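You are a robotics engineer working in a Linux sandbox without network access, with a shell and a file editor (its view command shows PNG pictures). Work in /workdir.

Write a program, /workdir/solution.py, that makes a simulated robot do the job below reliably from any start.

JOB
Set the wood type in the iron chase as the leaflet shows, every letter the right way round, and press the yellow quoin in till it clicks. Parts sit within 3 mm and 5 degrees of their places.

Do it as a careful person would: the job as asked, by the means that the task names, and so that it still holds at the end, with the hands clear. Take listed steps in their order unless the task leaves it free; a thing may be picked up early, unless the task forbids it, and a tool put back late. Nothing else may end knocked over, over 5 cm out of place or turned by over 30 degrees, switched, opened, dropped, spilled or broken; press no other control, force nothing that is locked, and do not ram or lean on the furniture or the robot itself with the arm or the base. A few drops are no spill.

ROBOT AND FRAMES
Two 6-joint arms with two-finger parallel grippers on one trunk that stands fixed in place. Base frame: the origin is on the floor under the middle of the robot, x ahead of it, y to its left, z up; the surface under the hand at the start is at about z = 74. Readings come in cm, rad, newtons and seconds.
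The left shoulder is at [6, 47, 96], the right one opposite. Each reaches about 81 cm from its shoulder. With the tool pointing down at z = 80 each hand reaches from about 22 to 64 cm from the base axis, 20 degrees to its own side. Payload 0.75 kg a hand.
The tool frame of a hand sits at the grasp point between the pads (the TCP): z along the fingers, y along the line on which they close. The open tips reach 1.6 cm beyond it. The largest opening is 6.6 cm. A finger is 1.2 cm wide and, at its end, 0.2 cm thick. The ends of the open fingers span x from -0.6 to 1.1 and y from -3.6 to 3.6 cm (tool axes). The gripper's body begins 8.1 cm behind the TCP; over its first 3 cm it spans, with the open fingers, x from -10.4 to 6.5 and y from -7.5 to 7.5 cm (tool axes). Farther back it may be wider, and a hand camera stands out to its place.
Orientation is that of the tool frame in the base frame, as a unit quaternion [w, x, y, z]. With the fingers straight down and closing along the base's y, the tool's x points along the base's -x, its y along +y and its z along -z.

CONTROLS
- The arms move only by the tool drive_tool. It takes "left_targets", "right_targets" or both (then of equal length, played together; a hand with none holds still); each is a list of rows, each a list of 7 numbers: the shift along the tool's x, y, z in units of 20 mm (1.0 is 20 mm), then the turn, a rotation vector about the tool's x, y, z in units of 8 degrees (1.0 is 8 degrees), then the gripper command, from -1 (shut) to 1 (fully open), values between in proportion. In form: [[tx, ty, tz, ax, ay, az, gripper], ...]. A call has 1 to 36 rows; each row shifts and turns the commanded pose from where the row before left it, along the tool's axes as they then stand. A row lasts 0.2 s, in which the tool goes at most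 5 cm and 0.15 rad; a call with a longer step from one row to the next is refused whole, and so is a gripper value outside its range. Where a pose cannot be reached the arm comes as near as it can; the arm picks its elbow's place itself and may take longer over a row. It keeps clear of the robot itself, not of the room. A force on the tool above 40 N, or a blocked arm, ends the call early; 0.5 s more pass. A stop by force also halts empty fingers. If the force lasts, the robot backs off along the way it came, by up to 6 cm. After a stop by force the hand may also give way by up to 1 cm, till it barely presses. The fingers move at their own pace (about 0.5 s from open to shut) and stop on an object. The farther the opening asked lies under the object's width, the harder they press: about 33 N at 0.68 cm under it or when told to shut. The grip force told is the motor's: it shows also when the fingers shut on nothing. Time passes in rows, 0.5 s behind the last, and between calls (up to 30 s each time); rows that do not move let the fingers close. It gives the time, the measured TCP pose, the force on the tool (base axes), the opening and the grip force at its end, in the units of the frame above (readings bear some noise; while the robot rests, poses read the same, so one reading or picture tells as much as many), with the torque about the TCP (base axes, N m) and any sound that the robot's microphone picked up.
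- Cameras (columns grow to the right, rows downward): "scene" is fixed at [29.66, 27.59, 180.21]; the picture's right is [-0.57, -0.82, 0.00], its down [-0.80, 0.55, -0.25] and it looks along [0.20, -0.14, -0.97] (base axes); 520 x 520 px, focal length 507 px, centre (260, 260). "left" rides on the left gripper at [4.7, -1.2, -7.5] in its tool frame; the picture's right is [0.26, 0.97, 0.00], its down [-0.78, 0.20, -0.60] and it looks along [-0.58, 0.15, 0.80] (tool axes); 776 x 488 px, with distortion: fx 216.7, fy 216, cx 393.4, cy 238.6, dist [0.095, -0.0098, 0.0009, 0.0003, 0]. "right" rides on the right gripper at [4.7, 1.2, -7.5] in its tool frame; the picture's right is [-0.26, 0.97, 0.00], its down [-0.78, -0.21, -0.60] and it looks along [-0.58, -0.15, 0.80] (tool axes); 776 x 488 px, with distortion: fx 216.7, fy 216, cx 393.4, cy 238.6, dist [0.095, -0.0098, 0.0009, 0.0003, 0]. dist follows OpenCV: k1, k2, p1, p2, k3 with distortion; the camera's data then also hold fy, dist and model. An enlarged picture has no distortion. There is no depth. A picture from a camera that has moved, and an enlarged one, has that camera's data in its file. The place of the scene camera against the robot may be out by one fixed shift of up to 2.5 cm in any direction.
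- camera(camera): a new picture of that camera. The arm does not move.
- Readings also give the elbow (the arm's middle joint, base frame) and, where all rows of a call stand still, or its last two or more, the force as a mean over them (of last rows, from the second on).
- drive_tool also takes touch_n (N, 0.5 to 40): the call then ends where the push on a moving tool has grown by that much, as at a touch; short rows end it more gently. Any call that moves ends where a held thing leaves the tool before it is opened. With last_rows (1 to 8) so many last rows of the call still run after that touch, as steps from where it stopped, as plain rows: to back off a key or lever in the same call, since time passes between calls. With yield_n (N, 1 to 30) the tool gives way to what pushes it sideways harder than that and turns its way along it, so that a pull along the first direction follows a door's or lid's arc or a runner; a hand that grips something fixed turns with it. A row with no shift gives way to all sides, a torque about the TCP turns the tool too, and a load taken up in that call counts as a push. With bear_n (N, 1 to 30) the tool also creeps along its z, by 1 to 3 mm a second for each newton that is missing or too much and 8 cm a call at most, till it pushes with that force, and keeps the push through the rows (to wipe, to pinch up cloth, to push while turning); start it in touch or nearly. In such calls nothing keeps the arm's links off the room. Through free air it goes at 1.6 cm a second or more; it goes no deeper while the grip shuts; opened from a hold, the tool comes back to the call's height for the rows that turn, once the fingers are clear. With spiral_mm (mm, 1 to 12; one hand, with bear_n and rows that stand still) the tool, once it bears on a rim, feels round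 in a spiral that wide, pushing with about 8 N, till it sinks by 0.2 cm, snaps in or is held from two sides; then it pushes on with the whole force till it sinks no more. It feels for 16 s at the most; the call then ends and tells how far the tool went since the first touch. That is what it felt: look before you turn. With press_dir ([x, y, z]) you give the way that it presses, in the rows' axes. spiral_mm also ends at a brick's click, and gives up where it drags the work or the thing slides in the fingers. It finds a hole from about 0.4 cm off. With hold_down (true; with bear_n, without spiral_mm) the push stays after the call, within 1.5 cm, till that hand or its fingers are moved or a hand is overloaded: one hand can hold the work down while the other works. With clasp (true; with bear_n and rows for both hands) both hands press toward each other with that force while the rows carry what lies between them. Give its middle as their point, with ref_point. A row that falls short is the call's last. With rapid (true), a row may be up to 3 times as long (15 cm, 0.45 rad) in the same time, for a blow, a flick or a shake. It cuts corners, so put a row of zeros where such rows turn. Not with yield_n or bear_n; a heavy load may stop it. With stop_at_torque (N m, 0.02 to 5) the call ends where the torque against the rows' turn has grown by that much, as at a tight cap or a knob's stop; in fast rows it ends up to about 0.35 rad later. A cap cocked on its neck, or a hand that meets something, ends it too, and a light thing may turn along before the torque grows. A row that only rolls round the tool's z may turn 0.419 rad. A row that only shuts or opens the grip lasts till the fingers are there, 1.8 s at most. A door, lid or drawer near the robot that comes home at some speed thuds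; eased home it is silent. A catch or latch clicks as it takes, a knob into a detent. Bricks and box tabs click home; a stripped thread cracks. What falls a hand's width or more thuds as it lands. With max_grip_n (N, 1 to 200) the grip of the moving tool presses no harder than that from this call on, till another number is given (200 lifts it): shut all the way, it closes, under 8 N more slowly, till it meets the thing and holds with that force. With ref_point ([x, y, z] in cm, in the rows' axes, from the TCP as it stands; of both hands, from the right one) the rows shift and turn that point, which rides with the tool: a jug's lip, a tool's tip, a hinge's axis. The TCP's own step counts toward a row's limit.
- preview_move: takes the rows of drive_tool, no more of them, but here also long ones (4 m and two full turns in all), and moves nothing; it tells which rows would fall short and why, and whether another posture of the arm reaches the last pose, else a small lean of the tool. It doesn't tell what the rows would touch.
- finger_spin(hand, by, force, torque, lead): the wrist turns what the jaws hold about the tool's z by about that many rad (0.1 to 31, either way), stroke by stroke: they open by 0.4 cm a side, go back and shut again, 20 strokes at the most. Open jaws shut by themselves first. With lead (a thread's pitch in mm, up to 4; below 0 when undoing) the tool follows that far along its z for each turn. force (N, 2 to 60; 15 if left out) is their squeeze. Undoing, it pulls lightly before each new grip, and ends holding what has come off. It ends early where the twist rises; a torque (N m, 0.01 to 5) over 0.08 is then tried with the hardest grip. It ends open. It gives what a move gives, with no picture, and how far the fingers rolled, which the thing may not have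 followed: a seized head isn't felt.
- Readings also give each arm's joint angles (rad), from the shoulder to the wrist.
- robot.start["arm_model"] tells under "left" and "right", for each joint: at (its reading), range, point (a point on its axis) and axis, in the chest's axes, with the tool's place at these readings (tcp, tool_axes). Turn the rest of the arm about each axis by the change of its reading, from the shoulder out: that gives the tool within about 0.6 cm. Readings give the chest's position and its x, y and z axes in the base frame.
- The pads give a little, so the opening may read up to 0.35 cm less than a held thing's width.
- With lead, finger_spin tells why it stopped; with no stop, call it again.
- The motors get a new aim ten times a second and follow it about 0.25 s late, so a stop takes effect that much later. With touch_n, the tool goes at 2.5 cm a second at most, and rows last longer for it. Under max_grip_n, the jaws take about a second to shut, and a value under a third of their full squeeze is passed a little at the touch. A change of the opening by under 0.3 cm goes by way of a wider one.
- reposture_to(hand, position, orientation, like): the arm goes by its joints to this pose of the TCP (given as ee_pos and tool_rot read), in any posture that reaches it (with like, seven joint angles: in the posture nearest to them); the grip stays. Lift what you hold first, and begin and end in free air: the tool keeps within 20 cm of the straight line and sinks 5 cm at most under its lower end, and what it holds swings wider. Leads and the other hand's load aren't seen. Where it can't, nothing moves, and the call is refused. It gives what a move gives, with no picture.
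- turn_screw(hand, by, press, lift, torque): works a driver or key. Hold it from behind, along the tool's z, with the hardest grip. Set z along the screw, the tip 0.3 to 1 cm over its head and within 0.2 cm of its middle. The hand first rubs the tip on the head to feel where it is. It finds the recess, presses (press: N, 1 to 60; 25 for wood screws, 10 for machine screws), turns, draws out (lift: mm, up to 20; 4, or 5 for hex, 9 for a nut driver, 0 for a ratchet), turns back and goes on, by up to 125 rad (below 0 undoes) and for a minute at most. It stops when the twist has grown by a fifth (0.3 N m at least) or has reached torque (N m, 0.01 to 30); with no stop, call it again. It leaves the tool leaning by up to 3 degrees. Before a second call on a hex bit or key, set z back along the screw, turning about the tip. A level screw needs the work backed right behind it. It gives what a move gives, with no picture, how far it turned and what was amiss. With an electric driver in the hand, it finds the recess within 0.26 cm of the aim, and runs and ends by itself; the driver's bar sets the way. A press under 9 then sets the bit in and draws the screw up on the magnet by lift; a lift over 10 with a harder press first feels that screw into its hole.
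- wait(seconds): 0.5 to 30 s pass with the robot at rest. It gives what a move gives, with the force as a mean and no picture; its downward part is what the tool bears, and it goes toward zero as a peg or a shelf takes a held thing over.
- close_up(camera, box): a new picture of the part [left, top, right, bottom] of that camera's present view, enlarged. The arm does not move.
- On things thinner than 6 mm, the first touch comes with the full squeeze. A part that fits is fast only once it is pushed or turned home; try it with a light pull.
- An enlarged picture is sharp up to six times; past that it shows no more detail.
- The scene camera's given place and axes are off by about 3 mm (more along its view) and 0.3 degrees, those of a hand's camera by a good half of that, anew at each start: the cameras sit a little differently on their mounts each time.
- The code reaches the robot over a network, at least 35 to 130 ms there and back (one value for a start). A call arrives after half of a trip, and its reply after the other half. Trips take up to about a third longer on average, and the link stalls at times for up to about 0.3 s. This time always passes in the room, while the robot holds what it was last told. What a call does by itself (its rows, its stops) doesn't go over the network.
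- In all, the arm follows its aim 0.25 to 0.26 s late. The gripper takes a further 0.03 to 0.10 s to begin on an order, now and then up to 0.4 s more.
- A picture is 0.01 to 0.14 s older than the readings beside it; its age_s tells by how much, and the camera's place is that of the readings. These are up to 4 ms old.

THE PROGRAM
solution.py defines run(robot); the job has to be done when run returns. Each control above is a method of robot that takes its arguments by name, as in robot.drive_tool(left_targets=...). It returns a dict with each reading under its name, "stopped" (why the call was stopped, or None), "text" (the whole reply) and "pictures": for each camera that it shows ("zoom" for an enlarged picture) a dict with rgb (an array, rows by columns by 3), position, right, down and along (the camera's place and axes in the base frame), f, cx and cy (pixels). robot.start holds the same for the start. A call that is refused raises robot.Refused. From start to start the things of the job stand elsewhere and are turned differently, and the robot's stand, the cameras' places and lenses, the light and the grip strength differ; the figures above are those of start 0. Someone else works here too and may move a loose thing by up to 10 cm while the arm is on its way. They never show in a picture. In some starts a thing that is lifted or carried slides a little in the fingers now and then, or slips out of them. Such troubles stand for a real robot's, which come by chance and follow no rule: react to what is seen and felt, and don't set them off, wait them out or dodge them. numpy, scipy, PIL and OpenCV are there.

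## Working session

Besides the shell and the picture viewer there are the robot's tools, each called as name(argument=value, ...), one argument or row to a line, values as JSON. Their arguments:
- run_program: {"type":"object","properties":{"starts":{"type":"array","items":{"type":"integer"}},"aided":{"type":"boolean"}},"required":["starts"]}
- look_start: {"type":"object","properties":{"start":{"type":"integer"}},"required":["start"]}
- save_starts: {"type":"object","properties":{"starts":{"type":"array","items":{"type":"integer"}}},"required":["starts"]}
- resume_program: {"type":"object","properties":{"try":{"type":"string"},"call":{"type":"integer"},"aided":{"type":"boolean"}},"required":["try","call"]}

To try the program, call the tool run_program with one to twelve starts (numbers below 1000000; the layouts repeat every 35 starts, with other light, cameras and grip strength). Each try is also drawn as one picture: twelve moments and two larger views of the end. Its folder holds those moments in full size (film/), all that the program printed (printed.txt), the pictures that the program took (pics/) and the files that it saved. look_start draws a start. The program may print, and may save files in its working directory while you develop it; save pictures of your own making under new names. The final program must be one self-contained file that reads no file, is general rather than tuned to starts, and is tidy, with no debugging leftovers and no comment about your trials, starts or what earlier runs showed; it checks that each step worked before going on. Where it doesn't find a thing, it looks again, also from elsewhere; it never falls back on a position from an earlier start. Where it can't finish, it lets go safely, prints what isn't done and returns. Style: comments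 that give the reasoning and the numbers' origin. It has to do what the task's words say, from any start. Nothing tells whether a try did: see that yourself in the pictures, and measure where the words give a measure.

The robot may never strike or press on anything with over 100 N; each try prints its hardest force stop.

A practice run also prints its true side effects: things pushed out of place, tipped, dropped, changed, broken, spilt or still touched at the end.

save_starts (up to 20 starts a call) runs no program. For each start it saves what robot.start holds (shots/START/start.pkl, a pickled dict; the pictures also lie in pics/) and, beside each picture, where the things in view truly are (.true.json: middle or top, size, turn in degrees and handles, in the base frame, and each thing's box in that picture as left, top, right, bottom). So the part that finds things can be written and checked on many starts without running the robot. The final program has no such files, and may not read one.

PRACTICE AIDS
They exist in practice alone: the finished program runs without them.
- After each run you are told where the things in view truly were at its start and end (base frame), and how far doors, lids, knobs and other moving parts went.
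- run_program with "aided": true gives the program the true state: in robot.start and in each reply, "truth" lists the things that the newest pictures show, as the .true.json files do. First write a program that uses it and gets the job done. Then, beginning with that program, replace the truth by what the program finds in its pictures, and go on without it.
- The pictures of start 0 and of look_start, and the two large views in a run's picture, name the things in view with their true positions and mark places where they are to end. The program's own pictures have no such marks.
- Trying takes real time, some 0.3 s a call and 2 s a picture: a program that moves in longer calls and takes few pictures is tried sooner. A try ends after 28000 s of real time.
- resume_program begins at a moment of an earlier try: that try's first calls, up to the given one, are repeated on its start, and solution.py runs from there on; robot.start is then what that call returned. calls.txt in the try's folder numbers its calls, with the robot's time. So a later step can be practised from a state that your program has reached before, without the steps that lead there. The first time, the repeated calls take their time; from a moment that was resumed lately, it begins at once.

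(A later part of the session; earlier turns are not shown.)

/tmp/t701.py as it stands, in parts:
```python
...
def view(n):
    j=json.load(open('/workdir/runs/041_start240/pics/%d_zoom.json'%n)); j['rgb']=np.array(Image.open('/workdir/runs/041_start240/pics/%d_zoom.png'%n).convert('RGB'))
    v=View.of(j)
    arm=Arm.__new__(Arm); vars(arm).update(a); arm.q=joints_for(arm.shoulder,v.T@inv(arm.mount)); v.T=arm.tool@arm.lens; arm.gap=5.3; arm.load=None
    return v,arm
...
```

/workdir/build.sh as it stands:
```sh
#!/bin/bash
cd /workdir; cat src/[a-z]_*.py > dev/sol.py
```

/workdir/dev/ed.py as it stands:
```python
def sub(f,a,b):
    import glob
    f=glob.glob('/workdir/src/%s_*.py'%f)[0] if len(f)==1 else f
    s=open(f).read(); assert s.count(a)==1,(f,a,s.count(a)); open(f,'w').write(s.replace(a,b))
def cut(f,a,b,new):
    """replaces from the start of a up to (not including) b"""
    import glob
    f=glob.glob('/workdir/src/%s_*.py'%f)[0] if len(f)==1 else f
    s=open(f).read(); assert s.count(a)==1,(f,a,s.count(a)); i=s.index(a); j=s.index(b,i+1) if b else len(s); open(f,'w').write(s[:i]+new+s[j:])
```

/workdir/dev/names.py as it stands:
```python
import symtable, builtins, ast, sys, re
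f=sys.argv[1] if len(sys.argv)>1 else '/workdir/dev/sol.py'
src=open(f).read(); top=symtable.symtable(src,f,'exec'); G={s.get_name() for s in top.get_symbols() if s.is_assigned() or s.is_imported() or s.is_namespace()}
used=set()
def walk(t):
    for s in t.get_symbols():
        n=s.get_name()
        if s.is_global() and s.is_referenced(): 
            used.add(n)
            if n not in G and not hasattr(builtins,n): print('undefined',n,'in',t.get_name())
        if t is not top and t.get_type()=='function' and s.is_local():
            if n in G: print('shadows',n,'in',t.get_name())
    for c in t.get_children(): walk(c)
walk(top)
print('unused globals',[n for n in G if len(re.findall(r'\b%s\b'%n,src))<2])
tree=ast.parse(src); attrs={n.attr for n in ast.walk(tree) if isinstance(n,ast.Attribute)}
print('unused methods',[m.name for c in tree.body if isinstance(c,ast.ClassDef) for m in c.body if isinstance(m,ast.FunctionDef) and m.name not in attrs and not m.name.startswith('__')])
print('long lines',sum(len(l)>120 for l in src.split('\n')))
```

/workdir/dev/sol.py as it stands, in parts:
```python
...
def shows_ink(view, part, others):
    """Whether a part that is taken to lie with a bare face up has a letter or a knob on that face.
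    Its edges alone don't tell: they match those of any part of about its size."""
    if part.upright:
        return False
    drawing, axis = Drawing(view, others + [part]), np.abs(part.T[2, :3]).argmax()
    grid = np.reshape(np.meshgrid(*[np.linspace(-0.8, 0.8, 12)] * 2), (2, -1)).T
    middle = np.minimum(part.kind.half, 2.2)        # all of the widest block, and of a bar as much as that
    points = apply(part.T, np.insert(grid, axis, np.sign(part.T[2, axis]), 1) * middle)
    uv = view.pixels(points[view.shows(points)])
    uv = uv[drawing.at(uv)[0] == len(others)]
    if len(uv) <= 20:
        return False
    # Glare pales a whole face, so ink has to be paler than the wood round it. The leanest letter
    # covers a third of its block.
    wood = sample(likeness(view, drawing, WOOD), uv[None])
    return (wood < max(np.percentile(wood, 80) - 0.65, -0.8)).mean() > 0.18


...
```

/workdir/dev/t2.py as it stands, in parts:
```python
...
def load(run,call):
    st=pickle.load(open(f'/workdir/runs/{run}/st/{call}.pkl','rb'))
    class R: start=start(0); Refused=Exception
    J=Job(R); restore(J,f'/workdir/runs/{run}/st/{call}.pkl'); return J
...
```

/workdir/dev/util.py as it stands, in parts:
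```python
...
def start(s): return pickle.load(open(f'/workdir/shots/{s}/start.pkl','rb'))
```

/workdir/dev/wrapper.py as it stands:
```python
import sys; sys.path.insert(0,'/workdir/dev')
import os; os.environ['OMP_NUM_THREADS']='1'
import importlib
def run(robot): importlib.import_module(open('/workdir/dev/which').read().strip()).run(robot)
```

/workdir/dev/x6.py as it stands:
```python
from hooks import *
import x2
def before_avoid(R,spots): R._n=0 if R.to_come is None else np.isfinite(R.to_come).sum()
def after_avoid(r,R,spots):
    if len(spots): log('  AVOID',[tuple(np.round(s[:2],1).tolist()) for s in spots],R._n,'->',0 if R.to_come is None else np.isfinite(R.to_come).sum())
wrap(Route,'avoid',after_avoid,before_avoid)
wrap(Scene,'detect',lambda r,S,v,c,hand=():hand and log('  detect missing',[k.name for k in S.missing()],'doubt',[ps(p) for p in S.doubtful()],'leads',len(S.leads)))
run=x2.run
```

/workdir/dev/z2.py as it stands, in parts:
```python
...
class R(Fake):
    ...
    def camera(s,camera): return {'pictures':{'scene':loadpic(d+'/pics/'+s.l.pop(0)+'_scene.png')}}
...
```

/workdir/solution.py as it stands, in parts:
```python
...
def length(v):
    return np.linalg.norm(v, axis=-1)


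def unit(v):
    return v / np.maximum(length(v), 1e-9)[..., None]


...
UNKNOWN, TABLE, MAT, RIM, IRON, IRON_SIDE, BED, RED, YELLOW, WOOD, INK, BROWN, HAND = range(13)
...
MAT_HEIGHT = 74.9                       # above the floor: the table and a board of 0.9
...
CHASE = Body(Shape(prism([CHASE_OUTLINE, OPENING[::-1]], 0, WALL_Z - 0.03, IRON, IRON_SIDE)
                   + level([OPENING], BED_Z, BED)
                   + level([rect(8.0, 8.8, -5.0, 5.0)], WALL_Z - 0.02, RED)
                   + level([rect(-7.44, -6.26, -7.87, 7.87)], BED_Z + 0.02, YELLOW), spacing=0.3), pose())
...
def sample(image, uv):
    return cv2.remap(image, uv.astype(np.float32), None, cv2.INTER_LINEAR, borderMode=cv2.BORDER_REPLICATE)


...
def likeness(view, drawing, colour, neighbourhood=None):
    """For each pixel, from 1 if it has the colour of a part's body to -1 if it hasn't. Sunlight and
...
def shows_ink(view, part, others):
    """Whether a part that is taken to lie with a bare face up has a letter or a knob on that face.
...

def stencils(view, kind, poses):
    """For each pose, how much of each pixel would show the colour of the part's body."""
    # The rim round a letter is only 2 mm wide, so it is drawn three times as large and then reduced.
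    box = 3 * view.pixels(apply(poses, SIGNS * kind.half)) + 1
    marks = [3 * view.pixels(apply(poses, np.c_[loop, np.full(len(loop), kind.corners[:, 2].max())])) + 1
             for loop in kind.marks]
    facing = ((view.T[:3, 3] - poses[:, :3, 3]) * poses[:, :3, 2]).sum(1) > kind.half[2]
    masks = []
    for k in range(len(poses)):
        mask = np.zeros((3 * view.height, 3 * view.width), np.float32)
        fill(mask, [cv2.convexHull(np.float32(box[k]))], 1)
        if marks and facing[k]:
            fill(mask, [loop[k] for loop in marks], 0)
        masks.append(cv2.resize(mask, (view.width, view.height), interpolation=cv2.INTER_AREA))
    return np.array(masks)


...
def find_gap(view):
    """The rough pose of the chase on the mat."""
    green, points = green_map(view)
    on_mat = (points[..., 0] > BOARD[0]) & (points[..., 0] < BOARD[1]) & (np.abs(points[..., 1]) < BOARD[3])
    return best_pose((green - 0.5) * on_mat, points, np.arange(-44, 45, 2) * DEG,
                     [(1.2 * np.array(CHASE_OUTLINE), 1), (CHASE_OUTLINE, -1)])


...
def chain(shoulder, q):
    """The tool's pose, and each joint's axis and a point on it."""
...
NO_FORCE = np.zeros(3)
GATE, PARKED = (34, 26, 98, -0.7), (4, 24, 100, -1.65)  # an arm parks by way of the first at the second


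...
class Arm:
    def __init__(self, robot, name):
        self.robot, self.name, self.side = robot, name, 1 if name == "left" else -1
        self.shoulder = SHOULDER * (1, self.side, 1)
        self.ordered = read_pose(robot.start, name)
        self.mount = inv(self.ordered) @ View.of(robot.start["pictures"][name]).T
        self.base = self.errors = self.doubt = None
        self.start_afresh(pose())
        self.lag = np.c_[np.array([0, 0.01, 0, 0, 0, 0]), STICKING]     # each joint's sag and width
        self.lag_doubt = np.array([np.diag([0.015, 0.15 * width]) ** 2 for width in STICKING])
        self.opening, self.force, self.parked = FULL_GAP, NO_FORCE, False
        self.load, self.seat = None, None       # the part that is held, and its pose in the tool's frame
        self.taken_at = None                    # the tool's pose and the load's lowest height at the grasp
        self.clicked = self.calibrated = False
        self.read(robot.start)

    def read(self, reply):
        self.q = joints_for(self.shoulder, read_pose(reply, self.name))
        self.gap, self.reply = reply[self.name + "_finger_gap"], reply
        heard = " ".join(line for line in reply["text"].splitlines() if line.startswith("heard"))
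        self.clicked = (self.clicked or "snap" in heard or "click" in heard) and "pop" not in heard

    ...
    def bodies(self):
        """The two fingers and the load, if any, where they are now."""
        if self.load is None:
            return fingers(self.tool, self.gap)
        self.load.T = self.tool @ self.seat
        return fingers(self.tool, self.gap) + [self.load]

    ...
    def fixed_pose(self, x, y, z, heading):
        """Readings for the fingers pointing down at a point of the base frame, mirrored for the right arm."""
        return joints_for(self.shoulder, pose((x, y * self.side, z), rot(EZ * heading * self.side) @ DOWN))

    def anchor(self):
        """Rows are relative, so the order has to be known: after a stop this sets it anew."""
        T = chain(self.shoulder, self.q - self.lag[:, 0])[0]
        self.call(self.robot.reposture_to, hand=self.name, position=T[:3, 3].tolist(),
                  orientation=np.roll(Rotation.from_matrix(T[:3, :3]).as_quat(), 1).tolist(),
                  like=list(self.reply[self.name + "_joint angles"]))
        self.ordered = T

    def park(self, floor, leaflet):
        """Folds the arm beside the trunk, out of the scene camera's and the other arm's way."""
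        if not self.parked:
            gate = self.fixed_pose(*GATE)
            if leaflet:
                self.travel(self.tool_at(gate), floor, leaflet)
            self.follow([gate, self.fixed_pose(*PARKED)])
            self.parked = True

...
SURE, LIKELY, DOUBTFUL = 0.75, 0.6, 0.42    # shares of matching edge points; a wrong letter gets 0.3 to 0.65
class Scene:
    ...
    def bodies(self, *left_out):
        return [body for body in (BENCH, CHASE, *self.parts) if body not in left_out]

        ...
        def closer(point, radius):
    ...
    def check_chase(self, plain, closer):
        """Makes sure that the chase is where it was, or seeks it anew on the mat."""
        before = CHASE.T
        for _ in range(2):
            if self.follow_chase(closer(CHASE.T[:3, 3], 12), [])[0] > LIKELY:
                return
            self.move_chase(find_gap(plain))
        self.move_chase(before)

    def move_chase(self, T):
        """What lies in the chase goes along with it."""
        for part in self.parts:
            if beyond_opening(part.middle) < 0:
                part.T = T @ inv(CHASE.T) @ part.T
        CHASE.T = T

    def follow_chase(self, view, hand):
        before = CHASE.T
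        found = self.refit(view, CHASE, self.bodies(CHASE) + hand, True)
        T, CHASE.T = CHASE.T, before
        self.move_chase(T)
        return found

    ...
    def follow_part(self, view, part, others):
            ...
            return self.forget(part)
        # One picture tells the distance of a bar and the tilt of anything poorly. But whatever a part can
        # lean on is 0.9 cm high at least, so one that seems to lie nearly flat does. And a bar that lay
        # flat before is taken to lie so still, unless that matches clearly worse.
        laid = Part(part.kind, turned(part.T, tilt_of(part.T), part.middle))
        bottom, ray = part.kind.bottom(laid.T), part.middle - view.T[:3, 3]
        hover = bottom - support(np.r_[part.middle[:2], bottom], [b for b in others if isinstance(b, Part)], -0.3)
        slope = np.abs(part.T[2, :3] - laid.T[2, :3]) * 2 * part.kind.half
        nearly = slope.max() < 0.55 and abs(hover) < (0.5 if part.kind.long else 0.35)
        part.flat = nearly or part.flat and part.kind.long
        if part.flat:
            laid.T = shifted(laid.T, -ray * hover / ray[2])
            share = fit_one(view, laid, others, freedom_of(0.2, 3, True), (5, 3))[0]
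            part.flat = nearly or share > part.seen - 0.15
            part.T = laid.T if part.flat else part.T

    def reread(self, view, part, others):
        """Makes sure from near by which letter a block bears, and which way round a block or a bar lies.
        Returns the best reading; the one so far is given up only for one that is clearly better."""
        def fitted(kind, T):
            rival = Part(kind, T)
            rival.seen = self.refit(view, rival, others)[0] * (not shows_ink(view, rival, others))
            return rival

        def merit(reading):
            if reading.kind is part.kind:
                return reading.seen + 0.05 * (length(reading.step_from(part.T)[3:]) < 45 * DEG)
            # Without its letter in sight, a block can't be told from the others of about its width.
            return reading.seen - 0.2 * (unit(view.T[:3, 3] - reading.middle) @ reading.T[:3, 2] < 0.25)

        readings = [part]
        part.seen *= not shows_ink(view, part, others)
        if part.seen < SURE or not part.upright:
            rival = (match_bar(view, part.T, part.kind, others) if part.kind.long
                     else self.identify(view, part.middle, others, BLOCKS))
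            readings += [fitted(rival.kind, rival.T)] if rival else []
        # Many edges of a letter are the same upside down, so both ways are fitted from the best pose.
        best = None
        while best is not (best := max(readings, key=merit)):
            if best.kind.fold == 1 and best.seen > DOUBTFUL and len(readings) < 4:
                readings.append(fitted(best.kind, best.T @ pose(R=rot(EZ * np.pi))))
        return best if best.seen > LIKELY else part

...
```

```bash
cd /workdir/dev; cat > e1.py <<'E'
from ed import *
cut('d','''    # Glare pales a whole face''','''def stencils''','''    # Glare pales a whole face, so ink has to be paler than the wood round it, and what is overexposed
    # tells nothing. The leanest letter covers a third of its block.
    wood = sample(likeness(view, drawing, WOOD), uv[None])[sample(view.rgb, uv[None]).max(-1) < 240]
    return len(wood) > 0 and (wood < max(np.percentile(wood, 80) - 0.65, -0.8)).sum() > 0.18 * len(uv)


''')
sub('g','''        part.seen *= not shows_ink(view, part, others)
''','''        if shows_ink(view, part, others):
            part.seen /= 2      # it is kept only if its edges match very well and nothing else does
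''')
cut('g','''        before = CHASE.T
        for _ in range(2):
            if self.follow_chase(closer''','''    def move_chase''','''        def found():
            return self.follow_chase(closer(CHASE.T[:3, 3], 12), [])[0] > LIKELY

        before = {body: body.T for body in self.bodies()}
        if not found():
            self.move_chase(find_gap(plain))
            if not found():
                for body, T in before.items():
                    body.T = T

''')
sub('g','''        nearly = slope.max() < 0.55 and abs(hover) < (0.5''','''        nearly = slope.max() < 0.55 and hover < (0.5''')
sub('f','''GATE, PARKED = (34, 26, 98, -0.7), (4, 24, 100, -1.65)  # an arm parks by way of the first at the second
''','''# The left hand's x, y, z and heading in the base frame: parked with the arm folded beside the trunk,
# parked above the table's near corner, and on its way to and from either.
FOLDED, ASIDE, GATE = (4, 24, 100, -1.65), (28, 55, 98, 0.35), (34, 26, 98, -0.7)
''')
sub('f','''        self.clicked = self.calibrated = False
        self.read(robot.start)
''','''        self.clicked = self.calibrated = False
        # Folded, an arm is best out of the way, unless the scene camera stands low behind its shoulder.
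        self.parking = ASIDE if self.hiding(FOLDED) > self.hiding(ASIDE) + 0.2 else FOLDED
        self.read(robot.start)
''')
sub('f','''    def anchor(self):''','''    def hiding(self, spot):
        """The share of the table that the arm, taken as 12 cm thick, hides from the scene camera."""
        eye = np.array(self.robot.start["pictures"]["scene"]["position"])
        tool, _, joints = chain(self.shoulder, self.fixed_pose(*spot))
        links = np.linspace(joints, np.vstack([joints[1:], tool[:3, 3]]), 6).reshape(-1, 3)
        table = np.array([(x, y, MAT_HEIGHT) for x in range(28, 67, 4) for y in range(-45, 46, 5)])
        return (length(np.cross(unit(table - eye)[:, None], links - eye)).min(1) < 6).mean()

    def anchor(self):''')
sub('f','''"""Folds the arm beside the trunk, out of the scene camera's and the other arm's way."""''','''"""Takes the arm out of the scene camera's and the other arm's way."""''')
sub('f','self.fixed_pose(*PARKED)','self.fixed_pose(*self.parking)')
E
python3 e1.py; rm e1.py; cd ..; ./build.sh; python3 dev/names.py | tail -3; python3 /tmp/t701.py | sed -n '/refit/,+1p'
cat > dev/x8.py <<'E'
from hooks import *
import x6
def run(robot):
    cfg=json.load(open('/workdir/dev/cfg.json')); s=int(os.getcwd().split('start')[-1])
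    if s in cfg.get('folded',[]): sol.ASIDE=sol.FOLDED
    if s in cfg.get('aside',[]): sol.FOLDED=sol.ASIDE
    x6.run(robot)
E
python3 - <<'E'
import json
c=json.load(open('/workdir/dev/cfg.json')); c['folded']=[]; c['aside']=[9,17]; json.dump(c,open('/workdir/dev/cfg.json','w'))
E
echo x8 > dev/which; cp dev/wrapper.py solution.py
```

```text
unused globals []
unused methods []
long lines 0
refit (np.float64(0.9907407407407407), 108) [ 0.01 -0.01 -0.   -0.02  0.01  0.  ] ink False
0.9907407407407407 True
```

run_program(
  starts=[240,239,9,17],
)

```text
start 240: the program ran to its end; ended at 1093 s after 545 calls; force stops 0; side effects: none; picture: runs/044_start240/film.png
truly, at the start (base frame, cm): letter m block middle [46.5, -12.4, 76.1], turned 157.0 degrees; letter e block middle [35.9, 11.3, 76.1], turned 90.0 degrees; letter r block middle [58.5, 36.1, 76.1], turned -76.0 degrees; letter r block middle [53.5, -8.2, 76.1], turned -87.0 degrees; letter y block middle [35.4, -0.1, 76.1], turned 177.0 degrees; spacing strip middle [31.0, 34.2, 75.5], turned 94.0 degrees; star ornament middle [60.3, -13.0, 75.8], turned -154.0 degrees; letter a block middle [38.9, -24.1, 76.1], turned -93.0 degrees; letter n block middle [44.8, -34.4, 75.2], turned -78.0 degrees; letter d block middle [62.8, 27.6, 75.2], turned -94.0 degrees; star ornament middle [51.2, 47.1, 75.2], turned -56.0 degrees; spacing strip middle [31.0, -21.0, 75.5], turned -93.0 degrees; letter b block middle [48.5, 29.4, 76.1], turned 85.0 degrees; letter r block middle [53.5, -28.0, 75.6], turned 92.0 degrees; letter i block middle [61.3, 6.7, 74.8], turned 179.0 degrees; letter g block middle [43.2, 29.7, 76.1], turned -28.0 degrees
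truly, at the end (base frame, cm): letter m block middle [54.1, -0.7, 76.4], turned -90.0 degrees; letter e block middle [54.1, 2.9, 76.4], turned -90.0 degrees; letter r block middle [54.1, 8.7, 76.4], turned -90.0 degrees; letter r block middle [54.1, 5.7, 76.4], turned -90.0 degrees; letter y block middle [54.1, 11.9, 76.4], turned -90.0 degrees; spacing strip middle [46.5, 5.3, 75.8], turned -90.0 degrees; star ornament middle [49.0, -1.2, 76.4], turned -90.0 degrees; letter a block middle [49.0, 2.3, 76.4], turned -90.0 degrees; letter n block middle [49.0, 5.7, 76.4], turned -90.0 degrees; letter d block middle [49.0, 8.7, 76.4], turned -90.0 degrees; star ornament middle [49.0, 11.8, 76.4], turned -90.0 degrees; spacing strip middle [51.6, 5.3, 75.8], turned -90.0 degrees; letter b block middle [43.9, -1.4, 76.4], turned -90.0 degrees; letter r block middle [43.9, 1.5, 76.4], turned -90.0 degrees; letter i block middle [43.9, 3.8, 76.4], turned 90.0 degrees; letter g block middle [43.9, 6.2, 76.4], turned -90.0 degrees
calls 545 rounds 30 cpu 86 chase [ 0.16 -0.12 -0.09] ['heard: snap']
Done: the type is set and the quoin has clicked.

start 239: the program ran to its end; ended at 941 s after 497 calls; force stops 0; side effects: none; picture: runs/044_start239/film.png
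truly, at the start (base frame, cm): letter m block middle [57.9, -31.2, 75.2], turned 144.0 degrees; letter e block middle [51.6, -39.2, 76.1], turned -50.0 degrees; letter r block middle [58.2, -9.7, 75.2], turned 134.0 degrees; letter r block middle [55.5, -23.8, 75.8], turned 155.0 degrees; letter y block middle [34.2, 17.0, 76.1], turned -161.0 degrees; spacing strip middle [28.7, 14.8, 75.5], turned 87.0 degrees; star ornament middle [35.1, -25.4, 76.1], turned -154.0 degrees; letter a block middle [48.9, -45.8, 75.2], turned -167.0 degrees; letter n block middle [47.9, -33.9, 76.1], turned -86.0 degrees; letter d block middle [53.6, 8.8, 76.1], turned 163.0 degrees; star ornament middle [40.9, 5.5, 76.1], turned -15.0 degrees; spacing strip middle [28.8, -29.0, 75.5], turned -85.0 degrees; letter b block middle [47.6, 5.7, 76.1], turned -88.0 degrees; letter r block middle [41.1, -46.1, 75.2], turned -84.0 degrees; letter i block middle [40.3, 21.1, 76.1], turned 177.0 degrees; letter g block middle [49.2, 30.9, 75.2], turned 76.0 degrees
truly, at the end (base frame, cm): letter m block middle [49.1, -15.3, 76.4], turned -90.0 degrees; letter e block middle [49.1, -11.8, 76.4], turned -90.0 degrees; letter r block middle [49.1, -5.9, 76.4], turned -90.0 degrees; letter r block middle [49.1, -8.9, 76.4], turned -90.0 degrees; letter y block middle [49.1, -2.8, 76.4], turned -90.0 degrees; spacing strip middle [41.4, -9.3, 75.8], turned 90.0 degrees; star ornament middle [44.0, -15.8, 76.4], turned 0.0 degrees; letter a block middle [44.0, -12.3, 76.4], turned -90.0 degrees; letter n block middle [44.0, -8.9, 76.4], turned 90.0 degrees; letter d block middle [44.0, -5.9, 76.4], turned -90.0 degrees; star ornament middle [44.0, -2.8, 76.4], turned -90.0 degrees; spacing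 strip middle [46.5, -9.3, 75.8], turned -90.0 degrees; letter b block middle [38.9, -16.2, 76.4], turned -90.0 degrees; letter r block middle [38.9, -13.2, 76.4], turned -90.0 degrees; letter i block middle [38.9, -10.9, 76.4], turned -90.0 degrees; letter g block middle [38.9, -8.5, 76.4], turned -90.0 degrees
Setback: E isn't where it was
calls 497 rounds 28 cpu 64 chase [0.1  0.08 0.05] ['heard: snap']
Done: the type is set and the quoin has clicked.

start 9: the program ran to its end; ended at 974 s after 512 calls; force stops 0; side effects: none; picture: runs/044_start9/film.png
truly, at the start (base frame, cm): letter m block middle [48.1, -33.8, 75.2], turned -67.0 degrees; letter e block middle [43.1, -16.9, 76.1], turned -1.0 degrees; letter r block middle [61.6, 41.7, 75.2], turned -79.0 degrees; letter r block middle [58.2, -11.0, 76.1], turned 68.0 degrees; letter y block middle [48.7, 25.5, 76.1], turned -33.0 degrees; spacing strip middle [30.7, 36.3, 75.5], turned 74.0 degrees; star ornament middle [55.0, -18.4, 76.1], turned -110.0 degrees; letter a block middle [38.3, -32.9, 75.2], turned 67.0 degrees; letter n block middle [36.2, -13.5, 76.1], turned 6.0 degrees; letter d block middle [29.9, 18.7, 76.1], turned 63.0 degrees; star ornament middle [35.8, 18.6, 76.1], turned 3.0 degrees; spacing strip middle [31.5, -16.0, 75.5], turned -90.0 degrees; letter b block middle [62.0, 34.2, 75.2], turned 76.0 degrees; letter r block middle [61.9, 12.3, 75.2], turned -102.0 degrees; letter i block middle [60.8, 23.0, 75.7], turned -50.0 degrees; letter g block middle [37.3, 41.8, 75.2], turned 96.0 degrees
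truly, at the end (base frame, cm): letter m block middle [54.1, -0.7, 76.4], turned -90.0 degrees; letter e block middle [54.1, 2.9, 76.4], turned -90.0 degrees; letter r block middle [43.9, 1.5, 76.4], turned -90.0 degrees; letter r block middle [54.1, 8.7, 76.4], turned -90.0 degrees; letter y block middle [54.1, 11.9, 76.4], turned -90.0 degrees; spacing strip middle [46.4, 5.4, 75.8], turned 90.0 degrees; star ornament middle [49.0, 11.8, 76.4], turned -180.0 degrees; letter a block middle [49.0, 2.3, 76.4], turned -90.0 degrees; letter n block middle [49.0, 5.7, 76.4], turned 90.0 degrees; letter d block middle [49.0, 8.7, 76.4], turned -90.0 degrees; star ornament middle [49.0, -1.2, 76.4], turned -180.0 degrees; spacing strip middle [51.5, 5.4, 75.8], turned -90.0 degrees; letter b block middle [43.9, -1.4, 76.4], turned -90.0 degrees; letter r block middle [54.1, 5.7, 76.4], turned -90.0 degrees; letter i block middle [43.9, 3.8, 76.4], turned -90.0 degrees; letter g block middle [43.9, 6.2, 76.4], turned -90.0 degrees
Setback: stopped in row 6 (left hand): the held thing left the tool; the commanded pose is now the measured one
calls 512 rounds 30 cpu 57 chase [ 0.1  -0.14  0.09] ['heard: snap']
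Done: the type is set and the quoin has clicked.

start 17: the program ran to its end; ended at 1039 s after 519 calls; force stops 0; side effects: none; picture: runs/044_start17/film.png
truly, at the start (base frame, cm): letter m block middle [51.9, -19.2, 76.1], turned -154.0 degrees; letter e block middle [62.1, 1.0, 75.2], turned 19.0 degrees; letter r block middle [55.5, 45.8, 75.2], turned 33.0 degrees; letter r block middle [52.7, -35.2, 75.2], turned -64.0 degrees; letter y block middle [34.8, 29.1, 76.1], turned -30.0 degrees; spacing strip middle [34.6, -6.3, 75.5], turned 90.0 degrees; star ornament middle [61.7, -4.8, 75.6], turned 28.0 degrees; letter a block middle [32.7, -32.1, 75.2], turned 164.0 degrees; letter n block middle [54.7, -24.9, 76.1], turned 103.0 degrees; letter d block middle [60.2, 19.1, 75.9], turned -45.0 degrees; star ornament middle [44.2, 29.4, 76.1], turned 128.0 degrees; spacing strip middle [38.4, -22.9, 75.5], turned -180.0 degrees; letter b block middle [38.2, 38.7, 75.7], turned 36.0 degrees; letter r block middle [65.5, -18.3, 75.2], turned 57.0 degrees; letter i block middle [61.4, 9.0, 75.2], turned -27.0 degrees; letter g block middle [47.1, 22.6, 76.1], turned 122.0 degrees
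truly, at the end (base frame, cm): letter m block middle [54.1, -0.7, 76.4], turned -90.0 degrees; letter e block middle [54.1, 2.9, 76.4], turned -90.0 degrees; letter r block middle [43.9, 1.5, 76.4], turned -90.0 degrees; letter r block middle [54.1, 8.7, 76.4], turned -90.0 degrees; letter y block middle [54.1, 11.9, 76.4], turned -90.0 degrees; spacing strip middle [51.5, 5.3, 75.8], turned 90.0 degrees; star ornament middle [49.0, -1.2, 76.4], turned 0.0 degrees; letter a block middle [49.0, 2.3, 76.4], turned -90.0 degrees; letter n block middle [49.0, 5.7, 76.4], turned -90.0 degrees; letter d block middle [49.0, 8.7, 76.4], turned -90.0 degrees; star ornament middle [49.0, 11.8, 76.4], turned -90.0 degrees; spacing strip middle [46.4, 5.3, 75.8], turned -90.0 degrees; letter b block middle [43.9, -1.4, 76.4], turned -90.0 degrees; letter r block middle [54.1, 5.7, 76.4], turned -90.0 degrees; letter i block middle [43.9, 3.8, 76.4], turned -90.0 degrees; letter g block middle [43.9, 6.2, 76.4], turned -90.0 degrees
calls 519 rounds 29 cpu 56 chase [ 0.1  -0.12  0.03] ['heard: snap']
Done: the type is set and the quoin has clicked.
```

```bash
cd /workdir; python3 - <<'E'
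import json,glob,pickle,re
import numpy as np
c=json.load(open('/workdir/dev/cfg.json')); c['folded']=[240,239]; c['aside']=[]; json.dump(c,open('/workdir/dev/cfg.json','w'))
for d in ('044_start240','044_start239'):
    st=pickle.load(open(glob.glob('/workdir/runs/%s/st/*.pkl'%d)[0],'rb')); T=st['leaflet']; print(d,T[:2,3],np.degrees(np.arctan2(T[1,0],T[0,0])).round())
for f in sorted(glob.glob('/workdir/runs/04[34]*/log.txt')):
    L=open(f).read().split('\n')
    for i,l in enumerate(L):
        if '> take qu' in l:
            seg=[]
            for m in L[i+1:i+45]:
                if '> lock' in m or '> take' in m or '!!' in m: break
                seg.append(m)
            seats=[re.sub(r'\s+',' ',m.split('seat')[1]) for m in seg if ' seat ' in m]
            sl=[m for m in seg if 'slide' in m]
            if seats and len(sl)>3:
                lk=[m for m in seg if 'look' in m]
                print(f.split('/')[-2][:12],seats[0].split('] [')[1],lk[1].split()[-1],'|',re.sub(r'\s+',' ',sl[-1].split(']',1)[1].split('miss')[0]),lk[-1][lk[-1].find('qu('):])
E
```

```text
044_start240 [22.5 11.5] -10.0
044_start239 [24.25 -6.  ] 10.0
043_start104 0.16 3.45 0.22] y -0.00 0.87 |  [-6.57 -0.1 1.22]  qu(-6.75 -0.08 0.85 y-180.0 t0.0) 0.96
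043_start134 -0.85 -4.43 -0.26] y -0.00 0.92 |  [-6.69 0.18 1.22]  qu(-6.81 0.10 0.85 y179.9 t0.0) 0.99
043_start222  0.47 0.75 -0.32] y -0.01 0.76 |  [-6.42 -0.16 1.2 ]  qu(-6.52 -0.10 0.85 y0.3 t0.0) 0.97
043_start232 0.96 0.75 0.46] y 0.00 0.79 |  [-6.64 -0.07 1.34]  qu(-6.68 -0.12 0.85 y0.1 t0.0) 0.86
043_start238 1.21 1.56 0.26] y -0.00 0.76 |  [-6.55 -0.06 1.25]  qu(-6.74 -0.08 0.85 y0.0 t0.0) 0.90
043_start246  0.42 -2.06 0.14] y -0.00 0.90 |  [-6.68 -0.17 1.15]  qu(-6.69 -0.11 0.85 y179.9 t0.0) 0.75
043_start247 -0.41 -2.52 -0.15] y -0.00 0.91 |  [-6.7 -0.23 1.29]  qu(-6.63 -0.16 0.85 y179.8 t0.0) 0.78
043_start248 -0.65 -2.69 -0.19] y 0.00 0.91 |  [-6.56 -0.23 1.25]  qu(-6.77 -0.05 0.85 y180.0 t0.0) 0.87
043_start249 0.55 2.04 0.31] y -0.00 0.95 |  [-6.75 -0.12 1.32]  qu(-6.71 -0.10 0.85 y179.7 t0.0) 0.80
044_start17  0.34 -1.98 0.29] y -0.00 0.89 |  [-6.7 -0.09 1.23]  qu(-6.76 -0.07 0.85 y179.9 t0.0) 0.97
044_start239  0.51 -0.92 0.21] y 0.00 0.98 |  [-6.71 0.18 1.2 ]  qu(-6.77 0.11 0.85 y179.6 t0.0) 0.95
044_start240  0.1 -2.56 -0.08] y 0.00 0.90 |  [-6.81 -0.18 1.07]  qu(-6.71 -0.06 0.85 y179.8 t0.0) 0.83
044_start9  0.71 -2.69 0.15] y -0.00 0.90 |  [-6.49 -0.09 1.27]  qu(-6.74 -0.08 0.85 y179.9 t0.0) 0.86
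```

run_program(
  starts=[240,239],
)

```text
start 240: the program ran to its end; ended at 1339 s after 621 calls; force stops 0; side effects: none; picture: runs/045_start240/film.png
truly, at the start (base frame, cm): letter m block middle [46.5, -12.4, 76.1], turned 157.0 degrees; letter e block middle [35.9, 11.3, 76.1], turned 90.0 degrees; letter r block middle [58.5, 36.1, 76.1], turned -76.0 degrees; letter r block middle [53.5, -8.2, 76.1], turned -87.0 degrees; letter y block middle [35.4, -0.1, 76.1], turned 177.0 degrees; spacing strip middle [31.0, 34.2, 75.5], turned 94.0 degrees; star ornament middle [60.3, -13.0, 75.8], turned -154.0 degrees; letter a block middle [38.9, -24.1, 76.1], turned -93.0 degrees; letter n block middle [44.8, -34.4, 75.2], turned -78.0 degrees; letter d block middle [62.8, 27.6, 75.2], turned -94.0 degrees; star ornament middle [51.2, 47.1, 75.2], turned -56.0 degrees; spacing strip middle [31.0, -21.0, 75.5], turned -93.0 degrees; letter b block middle [48.5, 29.4, 76.1], turned 85.0 degrees; letter r block middle [53.5, -28.0, 75.6], turned 92.0 degrees; letter i block middle [61.3, 6.7, 74.8], turned 179.0 degrees; letter g block middle [43.2, 29.7, 76.1], turned -28.0 degrees
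truly, at the end (base frame, cm): letter m block middle [54.1, -0.7, 76.4], turned -90.0 degrees; letter e block middle [54.1, 2.9, 76.4], turned -90.0 degrees; letter r block middle [54.1, 8.7, 76.4], turned -90.0 degrees; letter r block middle [54.1, 5.7, 76.4], turned -90.0 degrees; letter y block middle [54.1, 11.9, 76.4], turned -90.0 degrees; spacing strip middle [46.4, 5.3, 75.8], turned -90.0 degrees; star ornament middle [49.0, -1.2, 76.4], turned -90.0 degrees; letter a block middle [49.0, 2.3, 76.4], turned -90.0 degrees; letter n block middle [49.0, 5.7, 76.4], turned 90.0 degrees; letter d block middle [49.0, 8.7, 76.4], turned -90.0 degrees; star ornament middle [49.0, 11.8, 76.4], turned -90.0 degrees; spacing strip middle [51.5, 5.3, 75.8], turned -90.0 degrees; letter b block middle [43.9, -1.4, 76.4], turned -90.0 degrees; letter r block middle [43.9, 1.5, 76.4], turned -90.0 degrees; letter i block middle [43.9, 3.8, 76.4], turned 90.0 degrees; letter g block middle [43.9, 6.2, 76.4], turned -90.0 degrees
calls 621 rounds 28 cpu 139 chase [ 0.11 -0.08 -0.01] ['heard: snap']
Done: the type is set and the quoin has clicked.

start 239: the program ran to its end; ended at 1070 s after 548 calls; force stops 0; side effects: none; picture: runs/045_start239/film.png
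truly, at the start (base frame, cm): letter m block middle [57.9, -31.2, 75.2], turned 144.0 degrees; letter e block middle [51.6, -39.2, 76.1], turned -50.0 degrees; letter r block middle [58.2, -9.7, 75.2], turned 134.0 degrees; letter r block middle [55.5, -23.8, 75.8], turned 155.0 degrees; letter y block middle [34.2, 17.0, 76.1], turned -161.0 degrees; spacing strip middle [28.7, 14.8, 75.5], turned 87.0 degrees; star ornament middle [35.1, -25.4, 76.1], turned -154.0 degrees; letter a block middle [48.9, -45.8, 75.2], turned -167.0 degrees; letter n block middle [47.9, -33.9, 76.1], turned -86.0 degrees; letter d block middle [53.6, 8.8, 76.1], turned 163.0 degrees; star ornament middle [40.9, 5.5, 76.1], turned -15.0 degrees; spacing strip middle [28.8, -29.0, 75.5], turned -85.0 degrees; letter b block middle [47.6, 5.7, 76.1], turned -88.0 degrees; letter r block middle [41.1, -46.1, 75.2], turned -84.0 degrees; letter i block middle [40.3, 21.1, 76.1], turned 177.0 degrees; letter g block middle [49.2, 30.9, 75.2], turned 76.0 degrees
truly, at the end (base frame, cm): letter m block middle [49.1, -15.3, 76.4], turned -90.0 degrees; letter e block middle [49.1, -11.8, 76.4], turned -90.0 degrees; letter r block middle [49.1, -5.9, 76.4], turned -90.0 degrees; letter r block middle [49.1, -8.9, 76.4], turned -90.0 degrees; letter y block middle [49.1, -2.8, 76.4], turned -90.0 degrees; spacing strip middle [41.4, -9.3, 75.8], turned 90.0 degrees; star ornament middle [44.0, -15.8, 76.4], turned 0.0 degrees; letter a block middle [44.0, -12.3, 76.4], turned -90.0 degrees; letter n block middle [44.0, -8.9, 76.4], turned -90.0 degrees; letter d block middle [44.0, -5.9, 76.4], turned -90.0 degrees; star ornament middle [44.0, -2.8, 76.4], turned -90.0 degrees;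 spacing strip middle [46.5, -9.3, 75.8], turned -90.0 degrees; letter b block middle [38.9, -16.2, 76.4], turned -90.0 degrees; letter r block middle [38.9, -13.1, 76.4], turned -90.0 degrees; letter i block middle [38.9, -10.8, 76.4], turned -90.0 degrees; letter g block middle [38.9, -8.5, 76.4], turned -90.0 degrees
calls 548 rounds 28 cpu 90 chase [ 0.09  0.08 -0.05] ['heard: snap']
Done: the type is set and the quoin has clicked.
```

```bash
cd /workdir; ./build.sh; cp dev/sol.py solution.py; python3 dev/names.py | tail -3; wc solution.py; grep -n "open(\|import " solution.py | head -30
```

```text
unused globals []
unused methods []
long lines 0
  2510  17139 130436 solution.py
15:import itertools
17:import cv2
18:import numpy as np
19:from scipy.spatial.transform import Rotation
```

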